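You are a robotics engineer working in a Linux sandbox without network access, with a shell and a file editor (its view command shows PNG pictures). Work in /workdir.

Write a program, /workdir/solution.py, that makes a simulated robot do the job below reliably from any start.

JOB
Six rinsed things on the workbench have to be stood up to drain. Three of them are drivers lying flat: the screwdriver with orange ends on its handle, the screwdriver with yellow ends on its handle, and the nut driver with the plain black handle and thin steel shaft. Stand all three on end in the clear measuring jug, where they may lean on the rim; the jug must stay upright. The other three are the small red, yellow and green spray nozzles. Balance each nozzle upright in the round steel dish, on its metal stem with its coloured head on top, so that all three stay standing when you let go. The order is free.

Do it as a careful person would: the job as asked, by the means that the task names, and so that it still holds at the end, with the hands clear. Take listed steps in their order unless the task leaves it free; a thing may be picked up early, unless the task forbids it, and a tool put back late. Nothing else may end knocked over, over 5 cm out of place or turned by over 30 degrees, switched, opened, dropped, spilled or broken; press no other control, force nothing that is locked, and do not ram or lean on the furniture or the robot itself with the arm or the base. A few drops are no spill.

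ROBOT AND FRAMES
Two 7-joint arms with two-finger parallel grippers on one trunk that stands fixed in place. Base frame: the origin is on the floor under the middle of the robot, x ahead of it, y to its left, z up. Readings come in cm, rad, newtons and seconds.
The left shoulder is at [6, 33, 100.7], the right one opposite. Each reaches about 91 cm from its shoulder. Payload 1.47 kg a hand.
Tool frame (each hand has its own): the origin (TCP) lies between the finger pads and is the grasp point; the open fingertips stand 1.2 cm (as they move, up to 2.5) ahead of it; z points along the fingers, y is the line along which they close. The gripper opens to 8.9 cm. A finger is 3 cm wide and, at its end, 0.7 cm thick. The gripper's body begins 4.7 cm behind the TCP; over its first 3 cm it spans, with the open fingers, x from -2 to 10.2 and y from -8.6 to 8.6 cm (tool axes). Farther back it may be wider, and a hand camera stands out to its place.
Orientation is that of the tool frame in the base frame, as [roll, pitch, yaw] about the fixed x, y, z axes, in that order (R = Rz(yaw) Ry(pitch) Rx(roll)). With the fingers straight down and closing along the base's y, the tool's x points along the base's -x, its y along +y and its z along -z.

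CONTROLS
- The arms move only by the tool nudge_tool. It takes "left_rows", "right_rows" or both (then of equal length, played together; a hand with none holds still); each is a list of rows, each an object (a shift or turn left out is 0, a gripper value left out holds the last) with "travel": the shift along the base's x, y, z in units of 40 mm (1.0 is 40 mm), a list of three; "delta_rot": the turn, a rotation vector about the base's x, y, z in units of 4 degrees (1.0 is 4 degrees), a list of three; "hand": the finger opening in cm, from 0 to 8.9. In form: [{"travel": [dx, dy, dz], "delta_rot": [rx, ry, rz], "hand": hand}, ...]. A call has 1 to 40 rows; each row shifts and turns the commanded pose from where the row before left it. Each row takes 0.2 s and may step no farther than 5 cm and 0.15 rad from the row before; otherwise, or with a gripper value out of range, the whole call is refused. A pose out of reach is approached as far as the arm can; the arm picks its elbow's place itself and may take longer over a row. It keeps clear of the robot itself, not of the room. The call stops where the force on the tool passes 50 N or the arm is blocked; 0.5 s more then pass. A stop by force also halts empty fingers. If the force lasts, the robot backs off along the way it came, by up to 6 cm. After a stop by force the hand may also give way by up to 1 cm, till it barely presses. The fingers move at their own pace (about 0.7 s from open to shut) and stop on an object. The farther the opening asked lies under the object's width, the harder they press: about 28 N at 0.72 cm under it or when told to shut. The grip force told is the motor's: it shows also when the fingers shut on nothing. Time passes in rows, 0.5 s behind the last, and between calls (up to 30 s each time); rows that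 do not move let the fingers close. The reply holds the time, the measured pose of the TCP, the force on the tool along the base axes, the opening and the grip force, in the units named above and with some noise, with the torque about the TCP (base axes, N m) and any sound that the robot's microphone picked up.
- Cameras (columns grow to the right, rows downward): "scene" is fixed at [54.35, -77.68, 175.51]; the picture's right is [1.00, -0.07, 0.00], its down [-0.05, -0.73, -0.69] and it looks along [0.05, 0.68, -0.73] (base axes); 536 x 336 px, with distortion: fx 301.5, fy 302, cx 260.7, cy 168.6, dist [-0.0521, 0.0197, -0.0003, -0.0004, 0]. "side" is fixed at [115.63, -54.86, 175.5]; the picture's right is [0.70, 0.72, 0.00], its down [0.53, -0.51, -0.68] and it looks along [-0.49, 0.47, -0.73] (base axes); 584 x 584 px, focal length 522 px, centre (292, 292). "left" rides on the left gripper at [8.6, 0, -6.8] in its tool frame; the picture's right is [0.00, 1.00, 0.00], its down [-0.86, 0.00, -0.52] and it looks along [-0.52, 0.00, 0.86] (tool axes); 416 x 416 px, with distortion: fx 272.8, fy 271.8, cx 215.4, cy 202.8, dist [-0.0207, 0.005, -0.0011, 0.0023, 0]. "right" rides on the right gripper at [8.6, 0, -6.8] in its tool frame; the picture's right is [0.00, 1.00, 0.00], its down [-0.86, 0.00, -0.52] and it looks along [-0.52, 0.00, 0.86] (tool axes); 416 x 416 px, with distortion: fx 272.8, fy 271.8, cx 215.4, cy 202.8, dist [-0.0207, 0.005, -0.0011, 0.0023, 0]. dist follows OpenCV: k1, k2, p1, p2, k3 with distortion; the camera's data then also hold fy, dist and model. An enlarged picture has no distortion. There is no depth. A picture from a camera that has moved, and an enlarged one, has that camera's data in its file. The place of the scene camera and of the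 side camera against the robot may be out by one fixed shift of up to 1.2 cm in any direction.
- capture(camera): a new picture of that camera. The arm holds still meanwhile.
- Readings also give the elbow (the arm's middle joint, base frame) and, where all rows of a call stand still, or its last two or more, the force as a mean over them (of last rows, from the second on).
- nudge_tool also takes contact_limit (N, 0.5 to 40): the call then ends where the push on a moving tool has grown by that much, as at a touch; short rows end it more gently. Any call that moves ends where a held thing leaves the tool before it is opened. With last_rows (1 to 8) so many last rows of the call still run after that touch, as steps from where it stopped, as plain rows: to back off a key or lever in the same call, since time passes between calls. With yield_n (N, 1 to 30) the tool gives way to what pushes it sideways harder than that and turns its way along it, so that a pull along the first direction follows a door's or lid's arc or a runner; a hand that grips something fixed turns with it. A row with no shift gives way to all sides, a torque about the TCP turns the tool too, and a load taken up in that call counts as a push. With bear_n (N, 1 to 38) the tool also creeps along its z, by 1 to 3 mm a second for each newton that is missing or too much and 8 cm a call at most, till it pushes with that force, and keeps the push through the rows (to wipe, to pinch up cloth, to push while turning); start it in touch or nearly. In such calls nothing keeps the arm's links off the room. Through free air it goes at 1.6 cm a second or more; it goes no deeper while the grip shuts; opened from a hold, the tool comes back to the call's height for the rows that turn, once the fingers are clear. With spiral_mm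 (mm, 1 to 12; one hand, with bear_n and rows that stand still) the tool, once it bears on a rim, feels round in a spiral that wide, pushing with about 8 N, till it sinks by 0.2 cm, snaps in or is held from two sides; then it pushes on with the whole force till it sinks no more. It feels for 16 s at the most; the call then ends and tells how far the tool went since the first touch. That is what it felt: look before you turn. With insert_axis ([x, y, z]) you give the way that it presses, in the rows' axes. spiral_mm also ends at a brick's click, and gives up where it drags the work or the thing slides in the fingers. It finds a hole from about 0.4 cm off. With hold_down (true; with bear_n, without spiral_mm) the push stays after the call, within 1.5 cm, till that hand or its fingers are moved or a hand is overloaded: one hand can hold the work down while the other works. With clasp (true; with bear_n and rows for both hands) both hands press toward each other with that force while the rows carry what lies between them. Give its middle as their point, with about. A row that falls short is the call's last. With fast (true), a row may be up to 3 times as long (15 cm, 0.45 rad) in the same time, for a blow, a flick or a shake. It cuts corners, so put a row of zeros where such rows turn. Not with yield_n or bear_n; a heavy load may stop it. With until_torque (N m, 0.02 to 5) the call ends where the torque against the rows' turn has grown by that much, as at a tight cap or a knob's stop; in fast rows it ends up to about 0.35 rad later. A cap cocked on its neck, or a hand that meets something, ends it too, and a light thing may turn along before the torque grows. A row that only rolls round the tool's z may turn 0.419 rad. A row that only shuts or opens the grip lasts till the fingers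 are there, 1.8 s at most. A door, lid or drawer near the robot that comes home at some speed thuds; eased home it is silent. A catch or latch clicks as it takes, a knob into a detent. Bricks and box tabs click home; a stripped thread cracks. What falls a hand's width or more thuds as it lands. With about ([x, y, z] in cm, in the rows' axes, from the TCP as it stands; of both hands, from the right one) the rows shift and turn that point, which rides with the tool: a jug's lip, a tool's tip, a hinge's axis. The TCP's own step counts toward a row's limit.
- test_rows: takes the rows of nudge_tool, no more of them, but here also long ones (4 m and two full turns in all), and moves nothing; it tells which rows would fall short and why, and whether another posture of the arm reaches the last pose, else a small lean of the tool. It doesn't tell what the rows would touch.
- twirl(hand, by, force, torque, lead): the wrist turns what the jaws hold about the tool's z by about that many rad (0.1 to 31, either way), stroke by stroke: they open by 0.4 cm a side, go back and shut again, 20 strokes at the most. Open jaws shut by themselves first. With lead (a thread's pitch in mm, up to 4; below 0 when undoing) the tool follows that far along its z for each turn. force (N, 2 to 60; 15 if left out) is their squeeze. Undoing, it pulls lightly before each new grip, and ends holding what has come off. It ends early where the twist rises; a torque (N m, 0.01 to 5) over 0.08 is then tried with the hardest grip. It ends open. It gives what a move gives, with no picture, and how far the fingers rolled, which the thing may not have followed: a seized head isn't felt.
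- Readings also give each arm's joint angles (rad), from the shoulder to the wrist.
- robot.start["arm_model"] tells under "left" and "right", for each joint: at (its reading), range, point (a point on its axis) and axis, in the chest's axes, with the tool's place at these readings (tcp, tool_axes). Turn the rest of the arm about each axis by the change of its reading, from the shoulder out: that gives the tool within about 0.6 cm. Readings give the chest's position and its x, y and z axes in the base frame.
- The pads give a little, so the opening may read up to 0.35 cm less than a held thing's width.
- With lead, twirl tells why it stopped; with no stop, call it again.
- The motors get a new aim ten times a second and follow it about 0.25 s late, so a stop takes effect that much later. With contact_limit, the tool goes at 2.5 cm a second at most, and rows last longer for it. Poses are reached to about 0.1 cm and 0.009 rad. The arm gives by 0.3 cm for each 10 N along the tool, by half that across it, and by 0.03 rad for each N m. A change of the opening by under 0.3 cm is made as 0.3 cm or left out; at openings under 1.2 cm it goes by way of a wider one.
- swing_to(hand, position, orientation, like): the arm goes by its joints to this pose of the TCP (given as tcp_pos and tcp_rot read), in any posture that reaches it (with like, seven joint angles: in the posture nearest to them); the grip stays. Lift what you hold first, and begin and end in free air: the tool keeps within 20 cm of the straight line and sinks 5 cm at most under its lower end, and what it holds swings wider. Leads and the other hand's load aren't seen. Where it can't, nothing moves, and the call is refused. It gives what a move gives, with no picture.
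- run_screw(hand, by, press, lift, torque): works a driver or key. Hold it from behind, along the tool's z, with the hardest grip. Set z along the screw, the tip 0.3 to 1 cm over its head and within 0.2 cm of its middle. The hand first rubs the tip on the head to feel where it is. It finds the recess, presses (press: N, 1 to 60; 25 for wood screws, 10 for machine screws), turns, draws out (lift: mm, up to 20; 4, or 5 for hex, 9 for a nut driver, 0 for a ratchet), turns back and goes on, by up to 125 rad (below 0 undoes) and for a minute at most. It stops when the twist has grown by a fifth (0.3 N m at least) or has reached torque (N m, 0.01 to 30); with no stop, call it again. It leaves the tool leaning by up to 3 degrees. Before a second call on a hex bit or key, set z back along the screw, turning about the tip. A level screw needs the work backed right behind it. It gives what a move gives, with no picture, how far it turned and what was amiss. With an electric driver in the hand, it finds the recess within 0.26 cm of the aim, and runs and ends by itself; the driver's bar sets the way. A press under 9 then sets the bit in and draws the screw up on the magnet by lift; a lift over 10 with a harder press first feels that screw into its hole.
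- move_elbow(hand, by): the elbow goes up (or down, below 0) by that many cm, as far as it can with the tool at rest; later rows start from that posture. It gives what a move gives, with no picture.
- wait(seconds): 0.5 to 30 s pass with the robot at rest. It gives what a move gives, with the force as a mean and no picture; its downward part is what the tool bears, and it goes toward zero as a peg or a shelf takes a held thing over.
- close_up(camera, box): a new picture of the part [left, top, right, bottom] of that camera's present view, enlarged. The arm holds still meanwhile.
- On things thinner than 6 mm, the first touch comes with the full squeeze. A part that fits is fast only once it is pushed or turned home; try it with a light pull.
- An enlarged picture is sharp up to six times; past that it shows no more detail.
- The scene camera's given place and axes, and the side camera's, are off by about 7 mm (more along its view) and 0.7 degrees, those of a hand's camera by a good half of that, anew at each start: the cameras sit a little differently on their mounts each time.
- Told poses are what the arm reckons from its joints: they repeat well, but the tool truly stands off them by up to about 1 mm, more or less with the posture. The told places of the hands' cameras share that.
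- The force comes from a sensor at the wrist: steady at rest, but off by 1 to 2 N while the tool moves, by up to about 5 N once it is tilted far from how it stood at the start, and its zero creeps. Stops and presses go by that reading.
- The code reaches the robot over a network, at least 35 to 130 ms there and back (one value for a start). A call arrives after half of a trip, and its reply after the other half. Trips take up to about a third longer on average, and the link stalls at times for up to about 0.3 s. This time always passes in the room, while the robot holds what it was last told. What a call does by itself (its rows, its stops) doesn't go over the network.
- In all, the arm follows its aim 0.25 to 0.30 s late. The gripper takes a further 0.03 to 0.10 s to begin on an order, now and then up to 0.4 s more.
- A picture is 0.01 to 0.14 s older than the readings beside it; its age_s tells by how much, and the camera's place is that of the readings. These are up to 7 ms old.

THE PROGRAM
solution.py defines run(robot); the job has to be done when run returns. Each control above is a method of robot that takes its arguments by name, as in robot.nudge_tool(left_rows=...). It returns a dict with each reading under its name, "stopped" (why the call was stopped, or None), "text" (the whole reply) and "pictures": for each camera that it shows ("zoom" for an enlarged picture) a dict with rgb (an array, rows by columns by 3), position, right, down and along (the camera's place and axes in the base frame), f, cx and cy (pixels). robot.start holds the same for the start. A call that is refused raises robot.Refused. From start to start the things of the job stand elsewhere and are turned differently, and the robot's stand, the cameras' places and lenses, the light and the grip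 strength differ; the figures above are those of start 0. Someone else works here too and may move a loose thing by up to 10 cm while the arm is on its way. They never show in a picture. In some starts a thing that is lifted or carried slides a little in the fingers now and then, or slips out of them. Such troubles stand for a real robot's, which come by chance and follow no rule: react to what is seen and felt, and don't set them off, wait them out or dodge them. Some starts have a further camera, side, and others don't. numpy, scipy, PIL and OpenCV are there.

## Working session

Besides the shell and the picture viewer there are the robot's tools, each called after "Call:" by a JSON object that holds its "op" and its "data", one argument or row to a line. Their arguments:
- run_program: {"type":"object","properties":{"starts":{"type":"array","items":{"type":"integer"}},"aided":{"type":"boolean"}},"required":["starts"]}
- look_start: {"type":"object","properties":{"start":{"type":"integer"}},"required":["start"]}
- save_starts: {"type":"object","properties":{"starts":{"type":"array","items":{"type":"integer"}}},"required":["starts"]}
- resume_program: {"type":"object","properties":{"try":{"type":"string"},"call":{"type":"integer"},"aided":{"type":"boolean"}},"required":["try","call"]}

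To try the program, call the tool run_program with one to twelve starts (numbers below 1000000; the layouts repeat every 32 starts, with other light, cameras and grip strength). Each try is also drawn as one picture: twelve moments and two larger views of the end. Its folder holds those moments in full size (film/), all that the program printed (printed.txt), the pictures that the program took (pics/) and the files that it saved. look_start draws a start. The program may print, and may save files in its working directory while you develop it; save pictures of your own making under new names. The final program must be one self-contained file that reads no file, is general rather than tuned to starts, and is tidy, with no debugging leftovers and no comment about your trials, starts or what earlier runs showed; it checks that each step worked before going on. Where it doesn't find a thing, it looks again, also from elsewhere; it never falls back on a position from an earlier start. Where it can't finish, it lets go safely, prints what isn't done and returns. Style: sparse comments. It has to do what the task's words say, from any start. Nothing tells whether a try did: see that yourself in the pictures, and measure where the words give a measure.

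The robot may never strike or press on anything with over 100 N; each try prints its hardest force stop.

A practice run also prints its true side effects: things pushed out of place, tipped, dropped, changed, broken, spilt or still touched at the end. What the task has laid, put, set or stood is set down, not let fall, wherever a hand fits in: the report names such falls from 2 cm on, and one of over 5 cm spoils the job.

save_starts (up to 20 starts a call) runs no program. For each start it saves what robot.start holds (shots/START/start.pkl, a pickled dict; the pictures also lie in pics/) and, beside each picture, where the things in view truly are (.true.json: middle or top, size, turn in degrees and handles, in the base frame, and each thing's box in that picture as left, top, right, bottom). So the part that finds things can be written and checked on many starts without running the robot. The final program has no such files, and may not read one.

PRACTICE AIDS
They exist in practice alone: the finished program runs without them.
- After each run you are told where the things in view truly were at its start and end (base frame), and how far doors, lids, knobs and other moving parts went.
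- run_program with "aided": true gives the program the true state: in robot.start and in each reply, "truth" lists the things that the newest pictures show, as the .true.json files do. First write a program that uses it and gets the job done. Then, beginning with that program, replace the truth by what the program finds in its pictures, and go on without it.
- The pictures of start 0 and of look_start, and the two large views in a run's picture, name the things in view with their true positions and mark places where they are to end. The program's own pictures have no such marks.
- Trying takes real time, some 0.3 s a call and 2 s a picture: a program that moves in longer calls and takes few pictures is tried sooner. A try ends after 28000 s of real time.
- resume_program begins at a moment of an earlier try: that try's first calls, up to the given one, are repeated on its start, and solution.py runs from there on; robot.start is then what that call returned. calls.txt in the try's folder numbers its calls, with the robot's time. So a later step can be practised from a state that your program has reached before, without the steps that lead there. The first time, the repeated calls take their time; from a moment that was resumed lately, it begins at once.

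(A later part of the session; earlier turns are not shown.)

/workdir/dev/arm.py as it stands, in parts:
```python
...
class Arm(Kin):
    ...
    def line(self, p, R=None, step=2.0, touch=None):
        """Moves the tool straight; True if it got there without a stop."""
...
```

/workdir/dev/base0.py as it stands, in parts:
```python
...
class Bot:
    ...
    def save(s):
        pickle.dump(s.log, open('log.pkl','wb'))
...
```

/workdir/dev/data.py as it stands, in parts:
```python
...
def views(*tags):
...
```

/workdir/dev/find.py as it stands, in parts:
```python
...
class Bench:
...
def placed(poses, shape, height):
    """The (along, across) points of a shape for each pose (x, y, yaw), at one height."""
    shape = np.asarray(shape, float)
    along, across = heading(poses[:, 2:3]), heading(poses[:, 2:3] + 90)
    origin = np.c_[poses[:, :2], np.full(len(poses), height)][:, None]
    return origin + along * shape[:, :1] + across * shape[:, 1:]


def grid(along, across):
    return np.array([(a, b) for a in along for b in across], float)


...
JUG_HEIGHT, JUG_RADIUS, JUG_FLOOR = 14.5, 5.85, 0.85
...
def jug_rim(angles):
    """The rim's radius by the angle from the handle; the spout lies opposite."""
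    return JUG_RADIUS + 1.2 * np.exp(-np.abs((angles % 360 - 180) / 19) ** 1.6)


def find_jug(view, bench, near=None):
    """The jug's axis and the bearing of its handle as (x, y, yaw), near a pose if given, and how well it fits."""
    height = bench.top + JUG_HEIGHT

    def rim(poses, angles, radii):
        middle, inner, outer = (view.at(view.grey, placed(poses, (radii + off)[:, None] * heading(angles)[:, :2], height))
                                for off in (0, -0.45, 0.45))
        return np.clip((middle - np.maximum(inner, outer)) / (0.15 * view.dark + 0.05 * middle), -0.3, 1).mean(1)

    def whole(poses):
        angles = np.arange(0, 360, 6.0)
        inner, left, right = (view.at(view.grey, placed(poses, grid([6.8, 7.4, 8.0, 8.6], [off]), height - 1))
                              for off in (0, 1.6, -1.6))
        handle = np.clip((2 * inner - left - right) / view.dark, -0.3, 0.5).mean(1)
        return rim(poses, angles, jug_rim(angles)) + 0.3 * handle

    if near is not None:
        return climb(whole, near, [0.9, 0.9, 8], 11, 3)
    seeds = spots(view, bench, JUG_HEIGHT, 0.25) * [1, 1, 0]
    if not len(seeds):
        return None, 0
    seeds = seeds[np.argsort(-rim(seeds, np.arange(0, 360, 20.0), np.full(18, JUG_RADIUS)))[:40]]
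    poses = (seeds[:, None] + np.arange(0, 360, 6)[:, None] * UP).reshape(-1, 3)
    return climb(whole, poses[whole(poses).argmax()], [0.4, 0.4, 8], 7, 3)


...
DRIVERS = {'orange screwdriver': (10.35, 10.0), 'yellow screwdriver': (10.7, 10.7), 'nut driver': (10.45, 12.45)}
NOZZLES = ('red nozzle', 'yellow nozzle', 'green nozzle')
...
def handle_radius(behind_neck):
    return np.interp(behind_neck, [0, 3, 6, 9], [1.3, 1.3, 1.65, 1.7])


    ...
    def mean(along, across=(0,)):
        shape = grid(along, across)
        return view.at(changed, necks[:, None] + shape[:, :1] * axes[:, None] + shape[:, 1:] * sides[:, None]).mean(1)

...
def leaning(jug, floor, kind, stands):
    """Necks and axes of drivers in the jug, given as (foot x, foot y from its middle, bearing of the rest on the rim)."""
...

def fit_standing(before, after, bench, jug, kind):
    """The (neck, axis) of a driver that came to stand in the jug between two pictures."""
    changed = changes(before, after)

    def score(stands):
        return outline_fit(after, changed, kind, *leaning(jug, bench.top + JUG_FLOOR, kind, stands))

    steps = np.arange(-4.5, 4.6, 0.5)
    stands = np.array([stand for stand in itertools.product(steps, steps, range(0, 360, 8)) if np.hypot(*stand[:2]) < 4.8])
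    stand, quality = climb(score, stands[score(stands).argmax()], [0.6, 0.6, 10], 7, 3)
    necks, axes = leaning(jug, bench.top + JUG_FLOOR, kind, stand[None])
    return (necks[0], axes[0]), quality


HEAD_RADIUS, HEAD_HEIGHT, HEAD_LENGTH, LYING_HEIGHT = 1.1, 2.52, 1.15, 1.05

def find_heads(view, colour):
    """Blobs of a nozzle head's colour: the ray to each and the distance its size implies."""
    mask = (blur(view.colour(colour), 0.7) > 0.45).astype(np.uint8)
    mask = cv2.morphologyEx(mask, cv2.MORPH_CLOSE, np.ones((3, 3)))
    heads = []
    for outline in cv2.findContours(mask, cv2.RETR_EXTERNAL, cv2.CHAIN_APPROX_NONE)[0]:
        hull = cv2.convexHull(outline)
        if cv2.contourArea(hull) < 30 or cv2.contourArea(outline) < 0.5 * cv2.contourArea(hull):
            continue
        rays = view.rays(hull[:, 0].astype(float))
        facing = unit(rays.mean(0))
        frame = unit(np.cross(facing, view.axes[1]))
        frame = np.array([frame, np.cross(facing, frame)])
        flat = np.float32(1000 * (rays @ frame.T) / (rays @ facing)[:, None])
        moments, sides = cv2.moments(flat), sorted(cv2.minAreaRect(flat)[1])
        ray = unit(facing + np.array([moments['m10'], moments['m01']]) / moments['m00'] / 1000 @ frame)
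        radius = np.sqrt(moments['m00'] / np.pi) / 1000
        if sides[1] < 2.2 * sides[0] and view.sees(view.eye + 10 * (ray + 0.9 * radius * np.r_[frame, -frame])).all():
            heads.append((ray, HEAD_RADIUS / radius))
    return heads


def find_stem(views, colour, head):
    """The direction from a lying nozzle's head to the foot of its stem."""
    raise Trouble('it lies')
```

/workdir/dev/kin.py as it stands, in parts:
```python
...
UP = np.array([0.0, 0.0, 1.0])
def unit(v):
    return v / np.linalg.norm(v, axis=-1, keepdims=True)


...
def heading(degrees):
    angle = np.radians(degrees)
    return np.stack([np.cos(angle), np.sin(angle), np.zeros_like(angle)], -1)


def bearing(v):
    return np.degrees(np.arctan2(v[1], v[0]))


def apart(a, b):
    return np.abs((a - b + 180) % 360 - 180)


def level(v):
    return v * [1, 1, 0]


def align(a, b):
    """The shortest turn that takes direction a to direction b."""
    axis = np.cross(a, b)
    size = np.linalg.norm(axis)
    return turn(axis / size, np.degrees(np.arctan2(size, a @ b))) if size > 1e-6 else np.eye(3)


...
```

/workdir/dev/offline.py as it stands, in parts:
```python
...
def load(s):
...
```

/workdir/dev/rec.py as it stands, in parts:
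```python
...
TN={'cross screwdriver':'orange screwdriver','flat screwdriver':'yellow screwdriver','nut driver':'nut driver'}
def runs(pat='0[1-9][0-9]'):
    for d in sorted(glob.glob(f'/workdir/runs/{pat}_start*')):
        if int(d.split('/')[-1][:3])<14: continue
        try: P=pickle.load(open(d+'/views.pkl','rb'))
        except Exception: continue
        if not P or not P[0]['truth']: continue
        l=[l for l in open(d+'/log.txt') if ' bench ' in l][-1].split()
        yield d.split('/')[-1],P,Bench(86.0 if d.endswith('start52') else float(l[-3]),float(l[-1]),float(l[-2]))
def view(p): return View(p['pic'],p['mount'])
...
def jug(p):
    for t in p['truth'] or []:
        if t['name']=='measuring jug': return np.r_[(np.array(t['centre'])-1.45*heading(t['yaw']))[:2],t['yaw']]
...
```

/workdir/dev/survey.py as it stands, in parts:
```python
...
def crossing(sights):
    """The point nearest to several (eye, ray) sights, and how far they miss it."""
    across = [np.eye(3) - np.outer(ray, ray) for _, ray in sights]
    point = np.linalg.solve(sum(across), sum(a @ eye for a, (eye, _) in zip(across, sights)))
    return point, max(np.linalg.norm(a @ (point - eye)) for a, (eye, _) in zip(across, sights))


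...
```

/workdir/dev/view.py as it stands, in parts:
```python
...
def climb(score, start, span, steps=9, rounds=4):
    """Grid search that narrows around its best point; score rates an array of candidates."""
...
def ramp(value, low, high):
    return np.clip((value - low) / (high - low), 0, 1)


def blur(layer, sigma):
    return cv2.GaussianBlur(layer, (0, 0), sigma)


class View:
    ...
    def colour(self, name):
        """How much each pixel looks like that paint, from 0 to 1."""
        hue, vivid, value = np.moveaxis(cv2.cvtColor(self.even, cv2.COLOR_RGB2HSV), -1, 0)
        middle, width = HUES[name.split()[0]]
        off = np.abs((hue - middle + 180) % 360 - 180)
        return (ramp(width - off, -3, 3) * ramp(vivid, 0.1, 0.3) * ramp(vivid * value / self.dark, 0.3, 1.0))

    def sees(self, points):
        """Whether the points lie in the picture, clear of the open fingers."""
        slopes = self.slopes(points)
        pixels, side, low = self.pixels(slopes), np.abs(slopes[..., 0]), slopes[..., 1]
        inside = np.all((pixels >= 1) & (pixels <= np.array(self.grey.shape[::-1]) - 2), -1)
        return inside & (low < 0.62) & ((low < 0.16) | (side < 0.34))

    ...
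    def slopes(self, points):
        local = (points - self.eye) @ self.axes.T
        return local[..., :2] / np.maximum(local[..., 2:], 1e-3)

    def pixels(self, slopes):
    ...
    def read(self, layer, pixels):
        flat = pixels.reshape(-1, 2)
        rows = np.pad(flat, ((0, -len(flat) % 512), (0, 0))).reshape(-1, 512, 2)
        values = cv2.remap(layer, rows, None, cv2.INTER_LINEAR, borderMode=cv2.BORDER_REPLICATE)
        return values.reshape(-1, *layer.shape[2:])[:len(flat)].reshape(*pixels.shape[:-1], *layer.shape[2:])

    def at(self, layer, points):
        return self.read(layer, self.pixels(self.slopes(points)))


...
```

View /tmp/m.png

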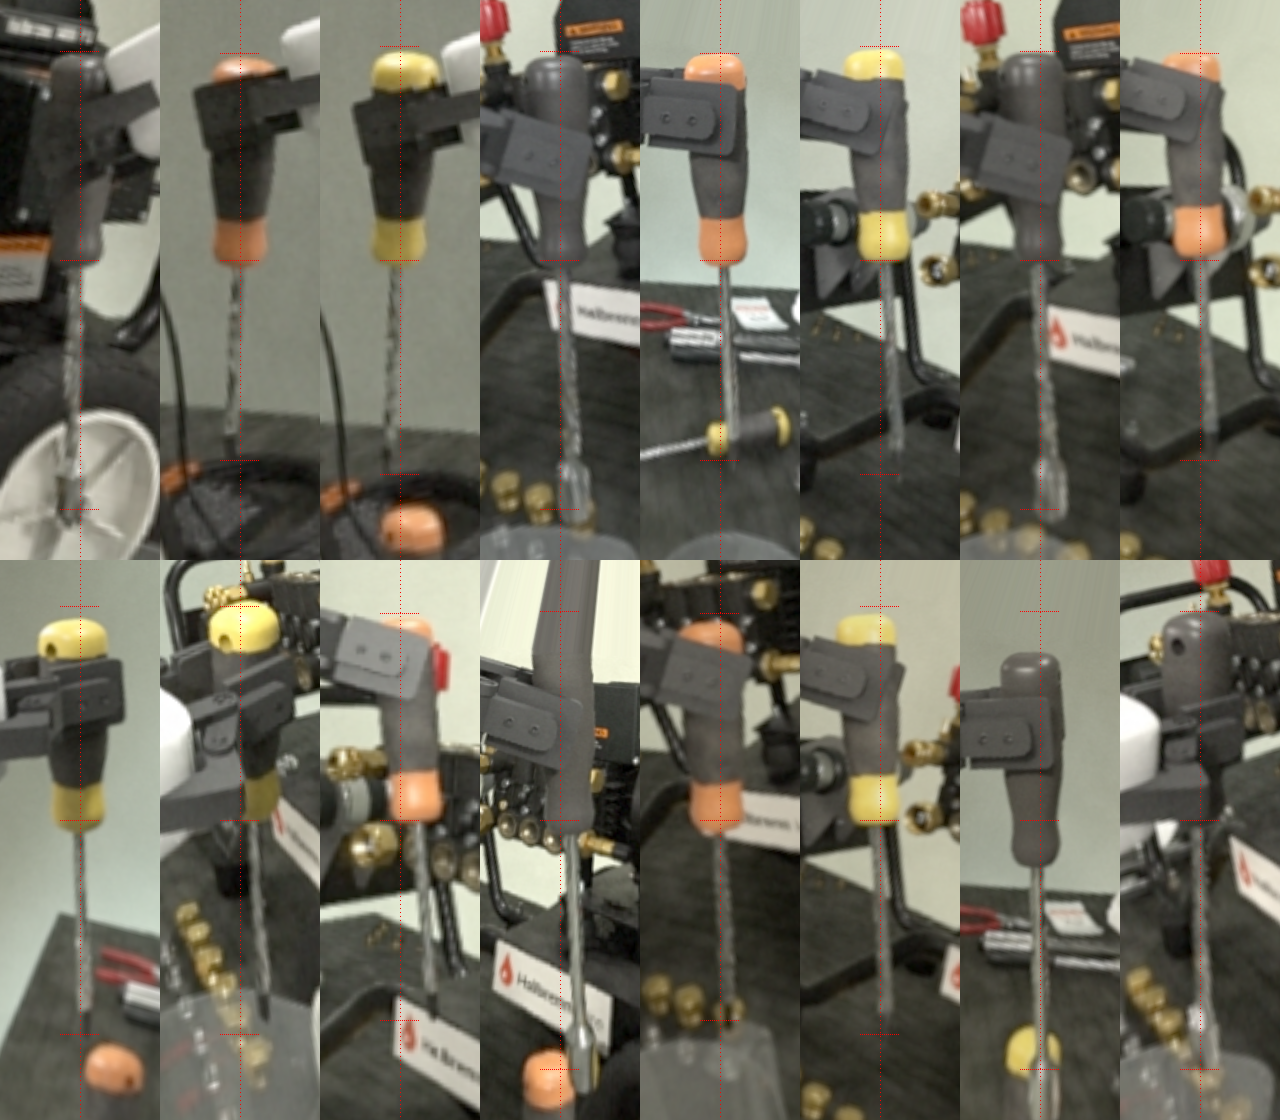

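```bash
cd /workdir; cat > /tmp/t_ly.py <<'E'
import sys; sys.path.insert(0,'/workdir/dev')
from rec import *
from PIL import Image, ImageDraw
S=[]
for r,P,b in runs():
    n=0;seen=set()
    for i,p in enumerate(P):
        for t in p['truth'] or []:
            if 'nozzle' in t['name'] and t['tilt']>30:
                v=view(p); c=np.array(t['centre']); key=tuple((v.eye/3).round())
                if not v.sees(c) or np.linalg.norm(c-v.eye)>34 or key in seen: continue
                seen.add(key)
                px=v.pixels(v.slopes(c)); m=cv2.getRectSubPix(v.rgb,(56,56),tuple(map(float,px)))
                m=Image.fromarray(np.uint8(m)).resize((280,280),Image.BICUBIC); ImageDraw.Draw(m).text((2,2),f"{r[-2:]} {i} d={np.linalg.norm(c-v.eye):.0f} yaw {t['yaw']} {t['tilt']}")
                S.append(np.array(m)); print(r,i,t)
while len(S)%4: S.append(S[0]*0)
Image.fromarray(np.vstack([np.hstack(S[i:i+4]) for i in range(0,len(S),4)])).save('/tmp/m.png')
E
python /tmp/t_ly.py | cut -c1-200 | awk 'NR%3==1'
```

```text
015_start66 54 {'name': 'spray nozzle', 'centre': [28.5, -60.9, 86.9], 'size': [2.2, 2.2, 3.1], 'yaw': -141.0, 'tilt': 73, 'foot_top_z': [85.1, 88.6]}
015_start66 58 {'name': 'spray nozzle', 'centre': [28.5, -60.9, 86.9], 'size': [2.2, 2.2, 3.1], 'yaw': -141.0, 'tilt': 73, 'foot_top_z': [85.1, 88.6]}
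015_start74 52 {'name': 'spray nozzle', 'centre': [65.1, -45.3, 86.9], 'size': [2.2, 2.2, 3.1], 'yaw': 101.0, 'tilt': 73, 'foot_top_z': [84.9, 88.8]}
015_start74 59 {'name': 'spray nozzle', 'centre': [65.1, -45.3, 86.9], 'size': [2.2, 2.2, 3.1], 'yaw': 101.0, 'tilt': 73, 'foot_top_z': [84.9, 88.8]}
015_start86 51 {'name': 'spray nozzle', 'centre': [61.4, -34.5, 86.9], 'size': [2.2, 2.2, 3.1], 'yaw': 138.0, 'tilt': 73, 'foot_top_z': [85.1, 88.6]}
015_start86 54 {'name': 'spray nozzle', 'centre': [61.4, -34.5, 86.9], 'size': [2.2, 2.2, 3.1], 'yaw': 138.0, 'tilt': 73, 'foot_top_z': [85.1, 88.6]}
015_start86 58 {'name': 'spray nozzle', 'centre': [61.4, -34.5, 86.9], 'size': [2.2, 2.2, 3.1], 'yaw': 138.0, 'tilt': 73, 'foot_top_z': [85.1, 88.6]}
015_start86 90 {'name': 'spray nozzle', 'centre': [61.4, -34.5, 86.9], 'size': [2.2, 2.2, 3.1], 'yaw': 138.0, 'tilt': 73, 'foot_top_z': [85.1, 88.6]}
```

View /tmp/m.png

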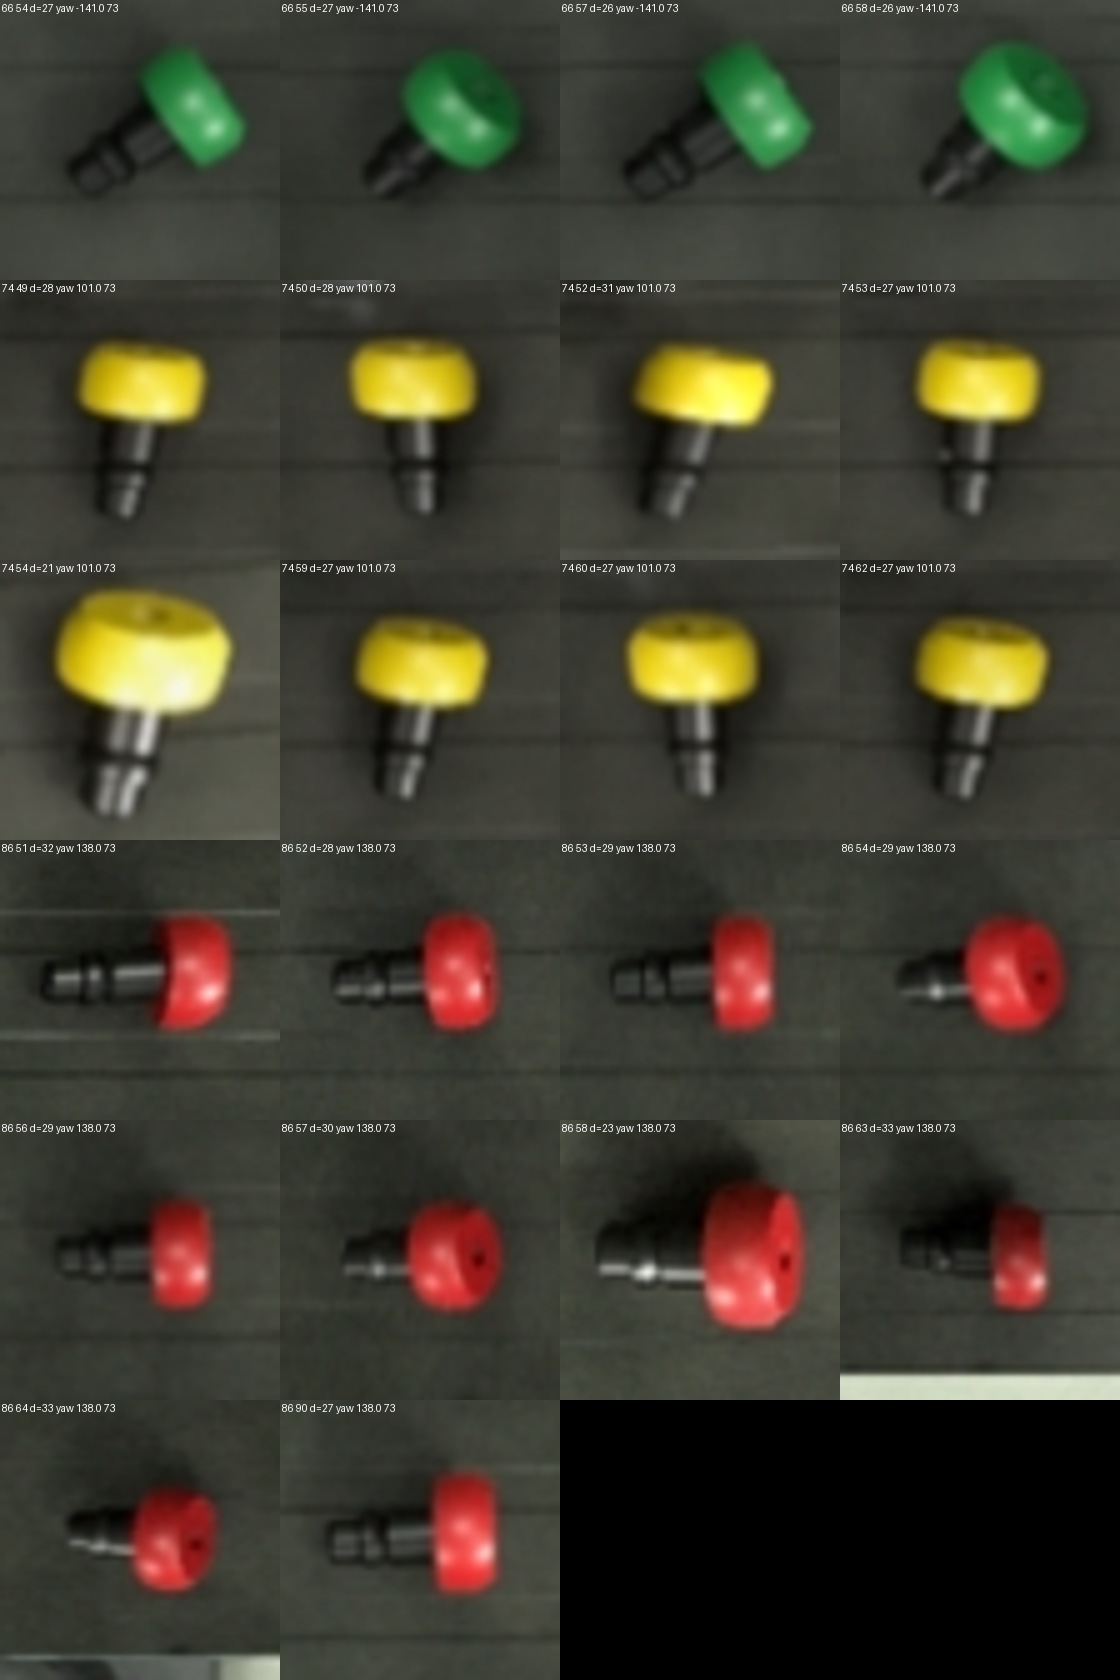

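```bash
cd /workdir/dev; python - <<'E'
s=open('find.py').read()
i=s.index("def find_stem")
s=s[:i]+'''def find_stem(views, colour, head):
    """The direction from a lying nozzle's head to the foot of its stem."""
    def sloping(yaws):
        return np.cos(LYING_SLOPE) * heading(yaws[:, :1]) - np.sin(LYING_SLOPE) * UP

    def match(view, paint, axes):
        ray = unit(head - view.eye)
        out = heading(np.arange(0, 360, 7.5)) @ align(UP, ray).T
        along = np.sum(axes * out, -1, keepdims=True)
        outline = head + 0.85 * unit(out - along * axes) + 0.33 * np.tanh(8 * along) * axes + 0.25 * out
        edge = (view.at(paint, outline - 0.15 * out) - view.at(paint, outline + 0.15 * out)).mean(1)
        stem, side = head + np.linspace(1.4, 2.2, 5)[:, None] * axes, unit(np.cross(axes, ray))
        light = np.log([view.at(view.grey, stem + off * side) + 5 for off in (-1.1, 1.1, -0.8, 0.8, -0.35, -0.15, 0, 0.15, 0.35)])
        stands_out = np.abs(light[4:] - light[:2].mean(0)).mean(0) - np.abs(light[2:4] - light[:2]).mean(0)
        return edge + 0.5 * np.tanh(stands_out).mean(1)

    paints = [blur(view.colour(colour), 0.7) for view in views]
    yaw, _ = climb(lambda yaws: sum(match(view, paint, sloping(yaws)) for view, paint in zip(views, paints)), [0], [180], 121, 2)
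    return sloping(yaw[None])[0, 0]
'''
s=s.replace("HEAD_RADIUS, HEAD_HEIGHT, HEAD_LENGTH, LYING_HEIGHT = 1.1, 2.52, 1.15, 1.05","HEAD_RADIUS, HEAD_HEIGHT = 1.1, 2.52\nLYING_HEIGHT, LYING_SLOPE = 1.15, np.radians(17)")
open('find.py','w').write(s)
E
cat > /tmp/t_stem.py <<'E'
import sys; sys.path.insert(0,'/workdir/dev')
from rec import *
from survey import crossing
import itertools
from PIL import Image, ImageDraw
S=[]
for r,P,b in runs():
    for i in range(len(P)-1):
        a,c=P[i],P[i+1]
        if a['hand']!=c['hand']: continue
        ts=[t for t in c['truth'] or [] if 'nozzle' in t['name'] and t['tilt']>30]
        if not ts: continue
        vs=[view(a),view(c)]
        if not 12<np.linalg.norm(vs[0].eye-vs[1].eye)<16 or abs(vs[0].eye[2]-vs[1].eye[2])>1: continue
        for t,k in itertools.product(ts,NOZZLES):
            for h1,h2 in itertools.product(*(find_heads(v,k) for v in vs)):
                head,miss=crossing([(vs[0].eye,h1[0]),(vs[1].eye,h2[0])])
                if miss<0.3 and np.linalg.norm(head-t['centre'])<1.6:
                    ax=find_stem(vs,k,head)
                    print(r,i,k,head,'top',b.top,'yaw %.1f'%bearing(ax),'by centre %.1f'%bearing(t['centre']-head),np.linalg.norm(level(t['centre']-head)).round(2))
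                    for v in vs:
                        px=v.pixels(v.slopes(head+ax)); m=Image.fromarray(np.uint8(255*(cv2.getRectSubPix(v.rgb,(45,45),tuple(map(float,px)))/255)**.7)).resize((180,180),Image.BICUBIC)
                        q=(v.pixels(v.slopes(np.array([head-0.575*ax,head+2.52*ax])))-px+22.5)*4
                        ImageDraw.Draw(m).line([tuple(x) for x in q],fill=(0,255,255)); S.append(np.array(m))
while len(S)%8: S.append(S[0]*0)
Image.fromarray(np.vstack([np.hstack(S[i:i+8]) for i in range(0,len(S),8)])).save('/tmp/m.png')
E
python /tmp/t_stem.py
```

```text
015_start66 54 green nozzle [ 28.28 -61.96  87.15] top 85.79 yaw 81.0 by centre 78.2 1.09
015_start66 57 green nozzle [ 28.29 -61.96  87.14] top 85.79 yaw 79.7 by centre 78.6 1.08
015_start66 60 green nozzle [ 28.28 -61.94  87.26] top 85.79 yaw 79.7 by centre 77.9 1.06
015_start74 49 yellow nozzle [ 65.77 -45.26  87.1 ] top 85.9 yaw 174.5 by centre -176.8 0.67
015_start74 52 yellow nozzle [ 65.76 -45.24  87.03] top 85.9 yaw 171.0 by centre -175.2 0.66
015_start74 59 yellow nozzle [ 65.78 -45.27  87.05] top 85.9 yaw 175.2 by centre -177.6 0.68
015_start74 62 yellow nozzle [ 65.77 -45.27  87.04] top 85.9 yaw 171.0 by centre -177.4 0.67
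015_start86 51 red nozzle [ 61.51 -35.25  87.37] top 85.9 yaw 90.5 by centre 98.5 0.76
015_start86 53 red nozzle [ 61.49 -35.27  87.16] top 85.9 yaw 91.2 by centre 96.5 0.78
015_start86 56 red nozzle [ 61.5  -35.28  87.1 ] top 85.9 yaw 90.0 by centre 97.1 0.79
015_start86 63 red nozzle [ 61.52 -35.3   87.13] top 85.9 yaw 84.0 by centre 98.5 0.8
015_start86 90 red nozzle [ 61.51 -35.27  87.14] top 85.9 yaw 90.0 by centre 98.5 0.77
015_start86 93 red nozzle [ 61.54 -35.29  87.15] top 85.9 yaw 90.0 by centre 100.4 0.8
```

View /tmp/m.png

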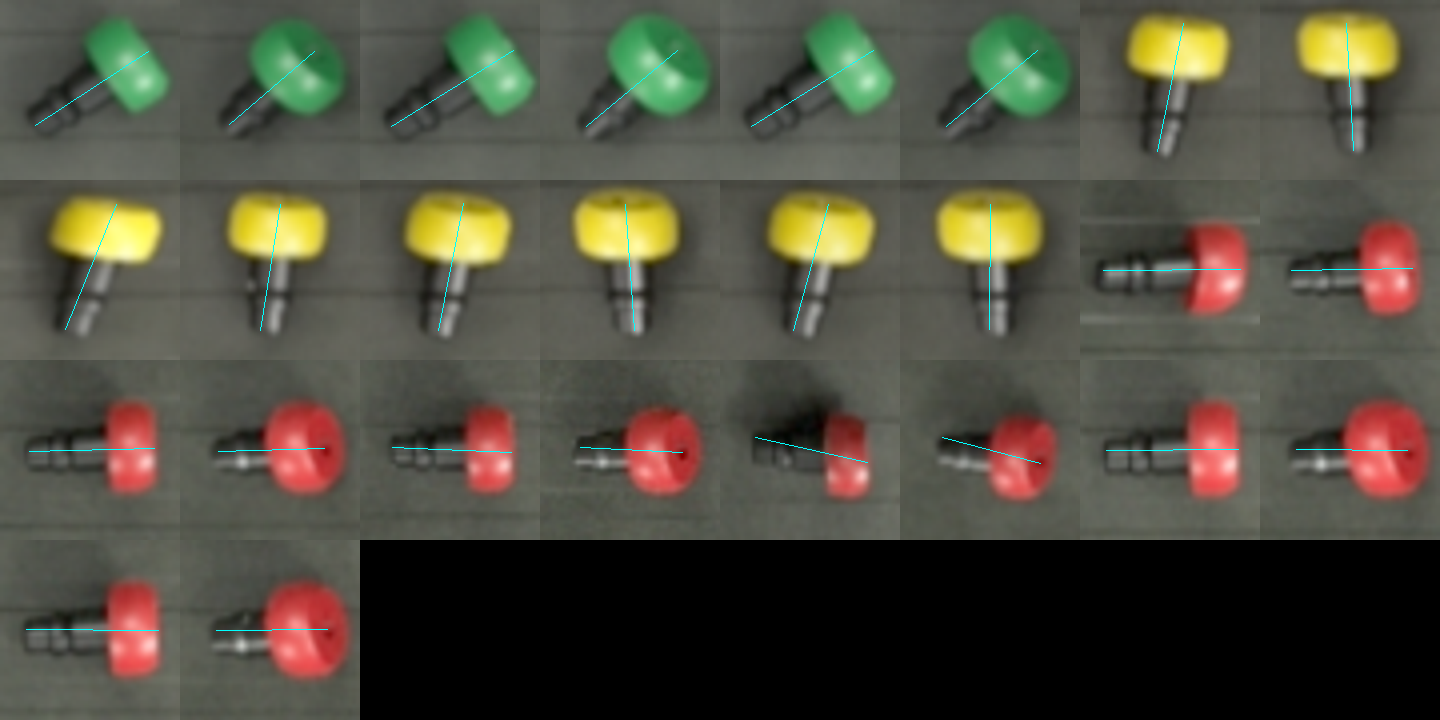

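```bash
cd /workdir/dev; cat exp2.py | head -12; python - <<'E'
s=open('find.py').read()
s=s.replace("    def match(view, paint, axes):","    def match(view, paint, axes, weight):")
s=s.replace("return edge + 0.5 * np.tanh(stands_out).mean(1)","return edge + weight * np.tanh(stands_out).mean(1)")
s=s.replace("""    yaw, _ = climb(lambda yaws: sum(match(view, paint, sloping(yaws)) for view, paint in zip(views, paints)), [0], [180], 121, 2)
""","""    yaw = [0]
    for span, weight in ((180, 0.5), (15, 0.1)):
        yaw, _ = climb(lambda yaws: sum(match(*seen, sloping(yaws), weight) for seen in zip(views, paints)), yaw, [span], 61, 1)
""")
open('find.py','w').write(s)
E
python /tmp/t_stem.py | cut -c10-;  cat > /tmp/t_y.py <<'E'
import sys; sys.path.insert(0,'/workdir/dev')
from rec import *
P=pickle.load(open('/workdir/runs/015_start88/views.pkl','rb')); v=view(P[47])
print(v.dark); print(v.rgb[240,204:240:2].astype(int).T); print(v.even[240,204:240:2].astype(int).T); print(v.colour('yellow')[240,204:240:2]); print(find_heads(v,'yellow'))
print(cv2.cvtColor(v.even, cv2.COLOR_RGB2HSV)[240,204:240:2].T)
E
python /tmp/t_y.py
```

```text
def run(robot):
    job = Job(robot)
    try:
        job.prepare()
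        for name, tests in (('nut driver', [(5.3, 24), (4.3, 24), (5.3, 10), (3.3, 10), (6.3, 17), (3.3, 24)]), ('yellow screwdriver', [(2.5, 24), (3.8, 24), (4.8, 24), (1.5, 24)])):
            for end, pitch in tests:
                job.locate(name)
                tag('TEST', name, end, pitch)
                arm = job.arms[0]
                _, p, R, opening = job.driver_grips(name, [(0, end, pitch, 0, -1)])[0]
                job.go(arm, job.reach(arm, p, R, 8))
                arm.look()
66 54 green nozzle [ 28.28 -61.96  87.15] top 85.79 yaw 81.5 by centre 78.2 1.09
66 57 green nozzle [ 28.29 -61.96  87.14] top 85.79 yaw 81.0 by centre 78.6 1.08
66 60 green nozzle [ 28.28 -61.94  87.26] top 85.79 yaw 81.0 by centre 77.9 1.06
74 49 yellow nozzle [ 65.77 -45.26  87.1 ] top 85.9 yaw 174.5 by centre -176.8 0.67
74 52 yellow nozzle [ 65.76 -45.24  87.03] top 85.9 yaw 174.5 by centre -175.2 0.66
74 59 yellow nozzle [ 65.78 -45.27  87.05] top 85.9 yaw 175.5 by centre -177.6 0.68
74 62 yellow nozzle [ 65.77 -45.27  87.04] top 85.9 yaw 175.0 by centre -177.4 0.67
86 51 red nozzle [ 61.51 -35.25  87.37] top 85.9 yaw 94.5 by centre 98.5 0.76
86 53 red nozzle [ 61.49 -35.27  87.16] top 85.9 yaw 94.5 by centre 96.5 0.78
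86 56 red nozzle [ 61.5  -35.28  87.1 ] top 85.9 yaw 93.0 by centre 97.1 0.79
86 63 red nozzle [ 61.52 -35.3   87.13] top 85.9 yaw 94.0 by centre 98.5 0.8
86 90 red nozzle [ 61.51 -35.27  87.14] top 85.9 yaw 93.5 by centre 98.5 0.77
86 93 red nozzle [ 61.54 -35.29  87.15] top 85.9 yaw 94.0 by centre 100.4 0.8
60.67667
[[174 253 255 255 254 255 255 236 252 250 236 255 255 255 255 255 255 158]
 [160 246 255 255 254 254 252 212 226 223 214 250 255 255 254 255 250 149]
 [ 66 116 200 230 230 231 206 112 105 100 112 200 228 229 226 205 153  87]]
[[167 249 251 251 250 251 251 230 248 246 230 251 251 251 251 251 251 152]
 [161 246 255 255 254 254 252 212 226 223 215 250 255 255 254 255 250 150]
 [ 68 117 202 232 232 233 208 114 106 101 114 202 230 231 228 207 154  89]]
[1.   1.   0.45 0.   0.   0.   0.23 1.   1.   1.   1.   0.34 0.   0.   0.   0.31 1.   1.  ]
[(array([-0.3 , -0.03, -0.95]), np.float64(71.3202529467299))]
[[ 55.96  58.88  64.91  71.42  72.25  69.64  61.83  50.76  50.93  50.77  51.79  59.2   70.49  70.94  67.76  65.43  59.59  57.73]
 [  0.59   0.53   0.21   0.09   0.09   0.08   0.17   0.51   0.57   0.59   0.51   0.19   0.1    0.09   0.1    0.19   0.38   0.41]
 [167.97 249.26 255.79 255.79 254.81 254.78 252.78 231.   248.18 246.02 231.   251.43 255.79 255.79 254.78 255.79 251.43 152.52]]
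```

```bash
cd /workdir/dev; python - <<'E'
s=open('find.py').read()
s=s.replace("""    mask = (blur(view.colour(colour), 0.7) > 0.45).astype(np.uint8)
    mask = cv2.morphologyEx(mask, cv2.MORPH_CLOSE, np.ones((3, 3)))
""","""    mask = (blur(view.colour(colour), 0.7) > 0.45).astype(np.uint8)
    glare = cv2.morphologyEx(mask, cv2.MORPH_CLOSE, cv2.getStructuringElement(cv2.MORPH_ELLIPSE, (21, 21)))
    mask = cv2.morphologyEx(mask | glare & (view.grey > 215), cv2.MORPH_CLOSE, np.ones((3, 3)))
""")
old=s[s.index("    def rim(poses, angles, radii):"):s.index("    if near is not None:\n        return climb(whole")]
new='''    def stands_out(middle, *sides):
        # Clear plastic looks lighter than the bench and darker than the floor.
        low, high = np.minimum(*sides), np.maximum(*sides)
        return np.where(low > 3 * view.dark, low - middle, middle - high) / (0.15 * view.dark + 0.05 * middle)

    def rim(poses, angles, radii):
        rings = (placed(poses, (radii + off)[:, None] * heading(angles)[:, :2], height) for off in (0, -0.45, 0.45))
        return np.clip(stands_out(*(view.at(view.grey, ring) for ring in rings)), -0.3, 1).mean(1)

    def whole(poses):
        angles = np.arange(0, 360, 6.0)
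        lines = (placed(poses, grid([6.8, 7.4, 8.0, 8.6], [off]), height - 1) for off in (0, 1.6, -1.6))
        handle = np.clip(stands_out(*(view.at(view.grey, line) for line in lines)), -0.3, 1).mean(1)
        return rim(poses, angles, jug_rim(angles)) + 0.2 * handle

'''
s=s.replace(old,new)
old=s[s.index("def fit_standing("):s.index("HEAD_RADIUS, HEAD_HEIGHT =")]
new='''def find_standing(view, bench, jug, kind):
    """The best fitting (neck, axis) of a driver that stands in the jug, seen from above, and its score."""
    paint = {name: blur(view.colour(name), 0.7) for name in DRIVERS if name != 'nut driver'}
    smooth = np.log(blur(view.even, 1.0) + 5)
    butt, angles = DRIVERS[kind][0], np.radians(np.arange(-100, 101, 20))[:, None]

    def score(stands):
        necks, axes = (part[:, None] for part in leaning(jug, bench.top + JUG_FLOOR, kind, stands))
        end = necks - (butt - 1.4) * axes
        side = unit(np.cross(axes, end - view.eye))
        round_end = np.sin(angles) * side + np.cos(angles) * np.cross(side, unit(end - view.eye))
        behind = np.repeat([1.2, 3.0, 4.5, 6.0], 2)[:, None]
        flanks, out = necks - behind * axes, np.resize([1, -1], (8, 1)) * side
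        inner, outer = (np.concatenate([end + (1.65 + off) * round_end, flanks + (handle_radius(behind) + off) * out], 1)
                        for off in (-0.3, 0.3))
        step = view.at(smooth, inner) - view.at(smooth, outer)
        edge = np.tanh(np.abs(step).max(-1) / 0.2).mean(1)
        if kind in paint:
            colour = view.at(paint[kind], inner) - view.at(paint[kind], outer)
            return 0.3 * edge + 0.55 * colour[:, :11].mean(1) + 0.15 * colour[:, 11:13].mean(1)
        tint = np.clip(step @ [0.5, -1, 0.5] / 0.04, -1, 1).mean(1)
        body = view.at(view.grey, inner)
        rough = np.abs(np.log(body / np.median(body, 1, keepdims=True))).mean(1)
        return (0.6 * edge + 0.5 * tint - 0.5 * rough - ramp(body / view.dark, 2.6, 3.8).mean(1)
                - view.at(np.maximum(*paint.values()), inner).mean(1))

    steps = np.arange(-4.5, 4.6, 0.75)
    stands = np.array([stand for stand in itertools.product(steps, steps, range(0, 360, 4)) if np.hypot(*stand[:2]) < 4.6])
    stand, quality = climb(score, stands[score(stands).argmax()], [0.8, 0.8, 6], 7, 3)
    necks, axes = leaning(jug, bench.top + JUG_FLOOR, kind, stand[None])
    return (necks[0], axes[0]), quality


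'''
s=s.replace(old,new)
open('find.py','w').write(s)
E
cat > /tmp/t_std.py <<'E'
import sys; sys.path.insert(0,'/workdir/dev')
from rec import *
out=[]
for r,P,b in runs():
    J=None; St={}
    for i,p in enumerate(P):
        J=jug(p) if jug(p) is not None else J
        for t in p['truth'] or []:
            if t['name'] in TN:
                if 95<t['centre'][2]<99: St[TN[t['name']]]=np.array(t['centre'])
                else: St.pop(TN[t['name']],None)
        v=view(p)
        if not re.match('locate jug',p['tag']) or np.linalg.norm(v.eye[:2]-J[:2])>9: continue
        j,q=find_jug(v,b); line=f"{r[-2:]} {i:2d} jug {np.linalg.norm((j-J)[:2]):.2f} {apart(j[2],J[2]):3.0f} {q:.2f} |"
        for k in DRIVERS:
            (n,a),q=find_standing(v,b,j,k); c=n+a*(DRIVERS[k][1]-DRIVERS[k][0])/2
            line+=f" {k[:3]} {q:5.2f} "+(f"IN {np.linalg.norm(c-St[k]):.1f}" if k in St else '      ')
        print(line)
E
time python /tmp/t_std.py; python /tmp/t_y.py | grep array
```

```text
52  9 jug 0.10   1 1.20 | ora  0.44        yel  0.22        nut  0.46       
52 18 jug 0.09   1 1.04 | ora  0.45        yel  0.27        nut  0.64 IN 0.9
52 25 jug 0.12   2 0.94 | ora  0.85 IN 0.7 yel  0.30        nut  0.62 IN 0.7
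66 11 jug 0.12   2 1.20 | ora  0.20        yel  0.21        nut  0.44       
66 18 jug 0.17   0 1.12 | ora  0.20        yel  0.20        nut  0.66 IN 0.6
66 21 jug 0.14   0 1.12 | ora  0.21        yel  0.20        nut  0.67 IN 0.3
66 28 jug 0.15   3 1.00 | ora  0.93 IN 1.3 yel  0.31        nut  0.65 IN 0.5
70 11 jug 0.20 171 0.85 | ora  0.21        yel  0.19        nut  0.34       
70 18 jug 0.07   3 0.87 | ora  0.27        yel  0.27        nut  0.67 IN 1.2
70 22 jug 0.19 174 0.82 | ora  0.26        yel  0.28        nut  0.65 IN 0.4
70 26 jug 0.10   1 0.84 | ora  0.28        yel  0.27        nut  0.63 IN 0.9
70 54 jug 0.07 113 0.79 | ora  0.97 IN 2.2 yel  0.27        nut  0.60 IN 1.1
74 11 jug 0.18   1 1.18 | ora  0.45        yel  0.22        nut  0.46       
74 18 jug 0.25   0 1.05 | ora  0.48        yel  0.27        nut  0.69 IN 0.6
74 25 jug 0.27   3 0.98 | ora  0.84 IN 1.6 yel  0.30        nut  0.74 IN 0.6
74 29 jug 0.30   3 0.97 | ora  0.89 IN 1.6 yel  0.30        nut  0.75 IN 0.6
76 11 jug 0.22   2 0.79 | ora  0.30        yel  0.29        nut  0.35       
76 14 jug 0.16   1 1.04 | ora  0.28        yel  0.27        nut  0.42       
76 21 jug 0.24   5 0.73 | ora  0.30        yel  0.90 IN 1.2 nut  0.50       
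76 28 jug 0.26   4 0.61 | ora  0.84 IN 1.9 yel  0.90 IN 1.2 nut  0.42       
76 34 jug 0.30   1 0.76 | ora  0.96 IN 1.6 yel  0.90 IN 1.2 nut  0.46       
78 11 jug 0.08   0 1.16 | ora  0.19        yel  0.20        nut  0.39       
78 18 jug 0.23   3 1.06 | ora  0.96 IN 2.0 yel  0.30        nut  0.40       
78 25 jug 0.21   3 0.92 | ora  0.93 IN 1.9 yel  0.84 IN 0.7 nut  0.50       
81 11 jug 0.16   3 1.00 | ora  0.25        yel  0.21        nut  0.37       
81 18 jug 0.14   4 0.87 | ora  0.84 IN 0.6 yel  0.30        nut  0.38       
81 22 jug 0.19   4 0.87 | ora  0.84 IN 0.7 yel  0.30        nut  0.37       
81 29 jug 0.08   3 0.74 | ora  0.84 IN 0.5 yel  0.83 IN 0.5 nut  0.50       
81 32 jug 0.22   0 0.72 | ora  0.83 IN 0.9 yel  0.83 IN 1.8 nut  0.52       
81 64 jug 0.14   3 0.78 | ora  0.84 IN 0.6 yel  0.83 IN 0.5 nut  0.61       
81 68 jug 0.18   2 0.73 | ora  0.84 IN 0.7 yel  0.81 IN 2.3 nut  0.47       
86 11 jug 0.15   1 0.97 | ora  0.22        yel  0.23        nut  0.41       
86 18 jug 0.10   0 0.88 | ora  0.87 IN 1.3 yel  0.30        nut  0.36       
86 22 jug 0.07   1 0.89 | ora  0.86 IN 1.5 yel  0.30        nut  0.38       
86 39 jug 0.08   0 0.87 | ora  0.87 IN 1.3 yel  0.30        nut  0.38       
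86 69 jug 0.12   1 0.73 | ora  0.90 IN 1.0 yel  0.84 IN 0.6 nut  0.42       
86 72 jug 0.10   0 0.73 | ora  0.84 IN 0.8 yel  0.83 IN 0.5 nut  0.44       
88 11 jug 0.25   2 1.10 | ora  0.23        yel  0.25        nut  0.40       
88 15 jug 0.17   2 1.11 | ora  0.23        yel  0.23        nut  0.41       
88 19 jug 0.19   0 1.10 | ora  0.23        yel  0.24        nut  0.41       
88 23 jug 0.22   2 1.10 | ora  0.25        yel  0.24        nut  0.41       
88 30 jug 0.22   1 0.92 | ora  0.27        yel  0.29        nut  0.69 IN 1.8
88 62 jug 0.31   0 0.79 | ora  0.30        yel  0.92 IN 0.8 nut  0.66 IN 0.4
[(array([-0.29, -0.03, -0.96]), np.float64(16.929137330625878))]
real	1m3.110s
user	1m1.433s
sys	0m5.019s
```

```bash
cd /workdir; cat > /tmp/t_std2.py <<'E'
import sys; sys.path.insert(0,'/workdir/dev')
from rec import *
from PIL import Image, ImageDraw
want={'81':[64,32],'76':[21],'78':[25],'70':[11,22,54],'52':[25],'88':[30,62],'74':[25],'66':[28]}
S=[]
for r,P,b in runs():
    for i in want.get(r[-2:],[]):
        v=view(P[i]); j,q=find_jug(v,b); (n,a),q=find_standing(v,b,j,'nut driver')
        px=v.pixels(v.slopes(np.r_[j[:2],100.5])); m=Image.fromarray(np.uint8(255*(cv2.getRectSubPix(v.rgb,(190,190),tuple(map(float,px)))/255)**.6)).resize((380,380),Image.BICUBIC)
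        z=(v.pixels(v.slopes(np.array([n-9*a,n,n+12.4*a])))-px+95)*2
        d=ImageDraw.Draw(m)
        for x in z: d.ellipse([*(x-2),*(x+2)],fill=(0,255,255))
        d.text((2,2),f'{r[-2:]} {i} {q:.2f}'); S.append(np.array(m))
Image.fromarray(np.vstack([np.hstack(S[i:i+4]) for i in range(0,len(S),4)])).save('/tmp/m.png')
E
python /tmp/t_std2.py
```

```text
(no output)
```

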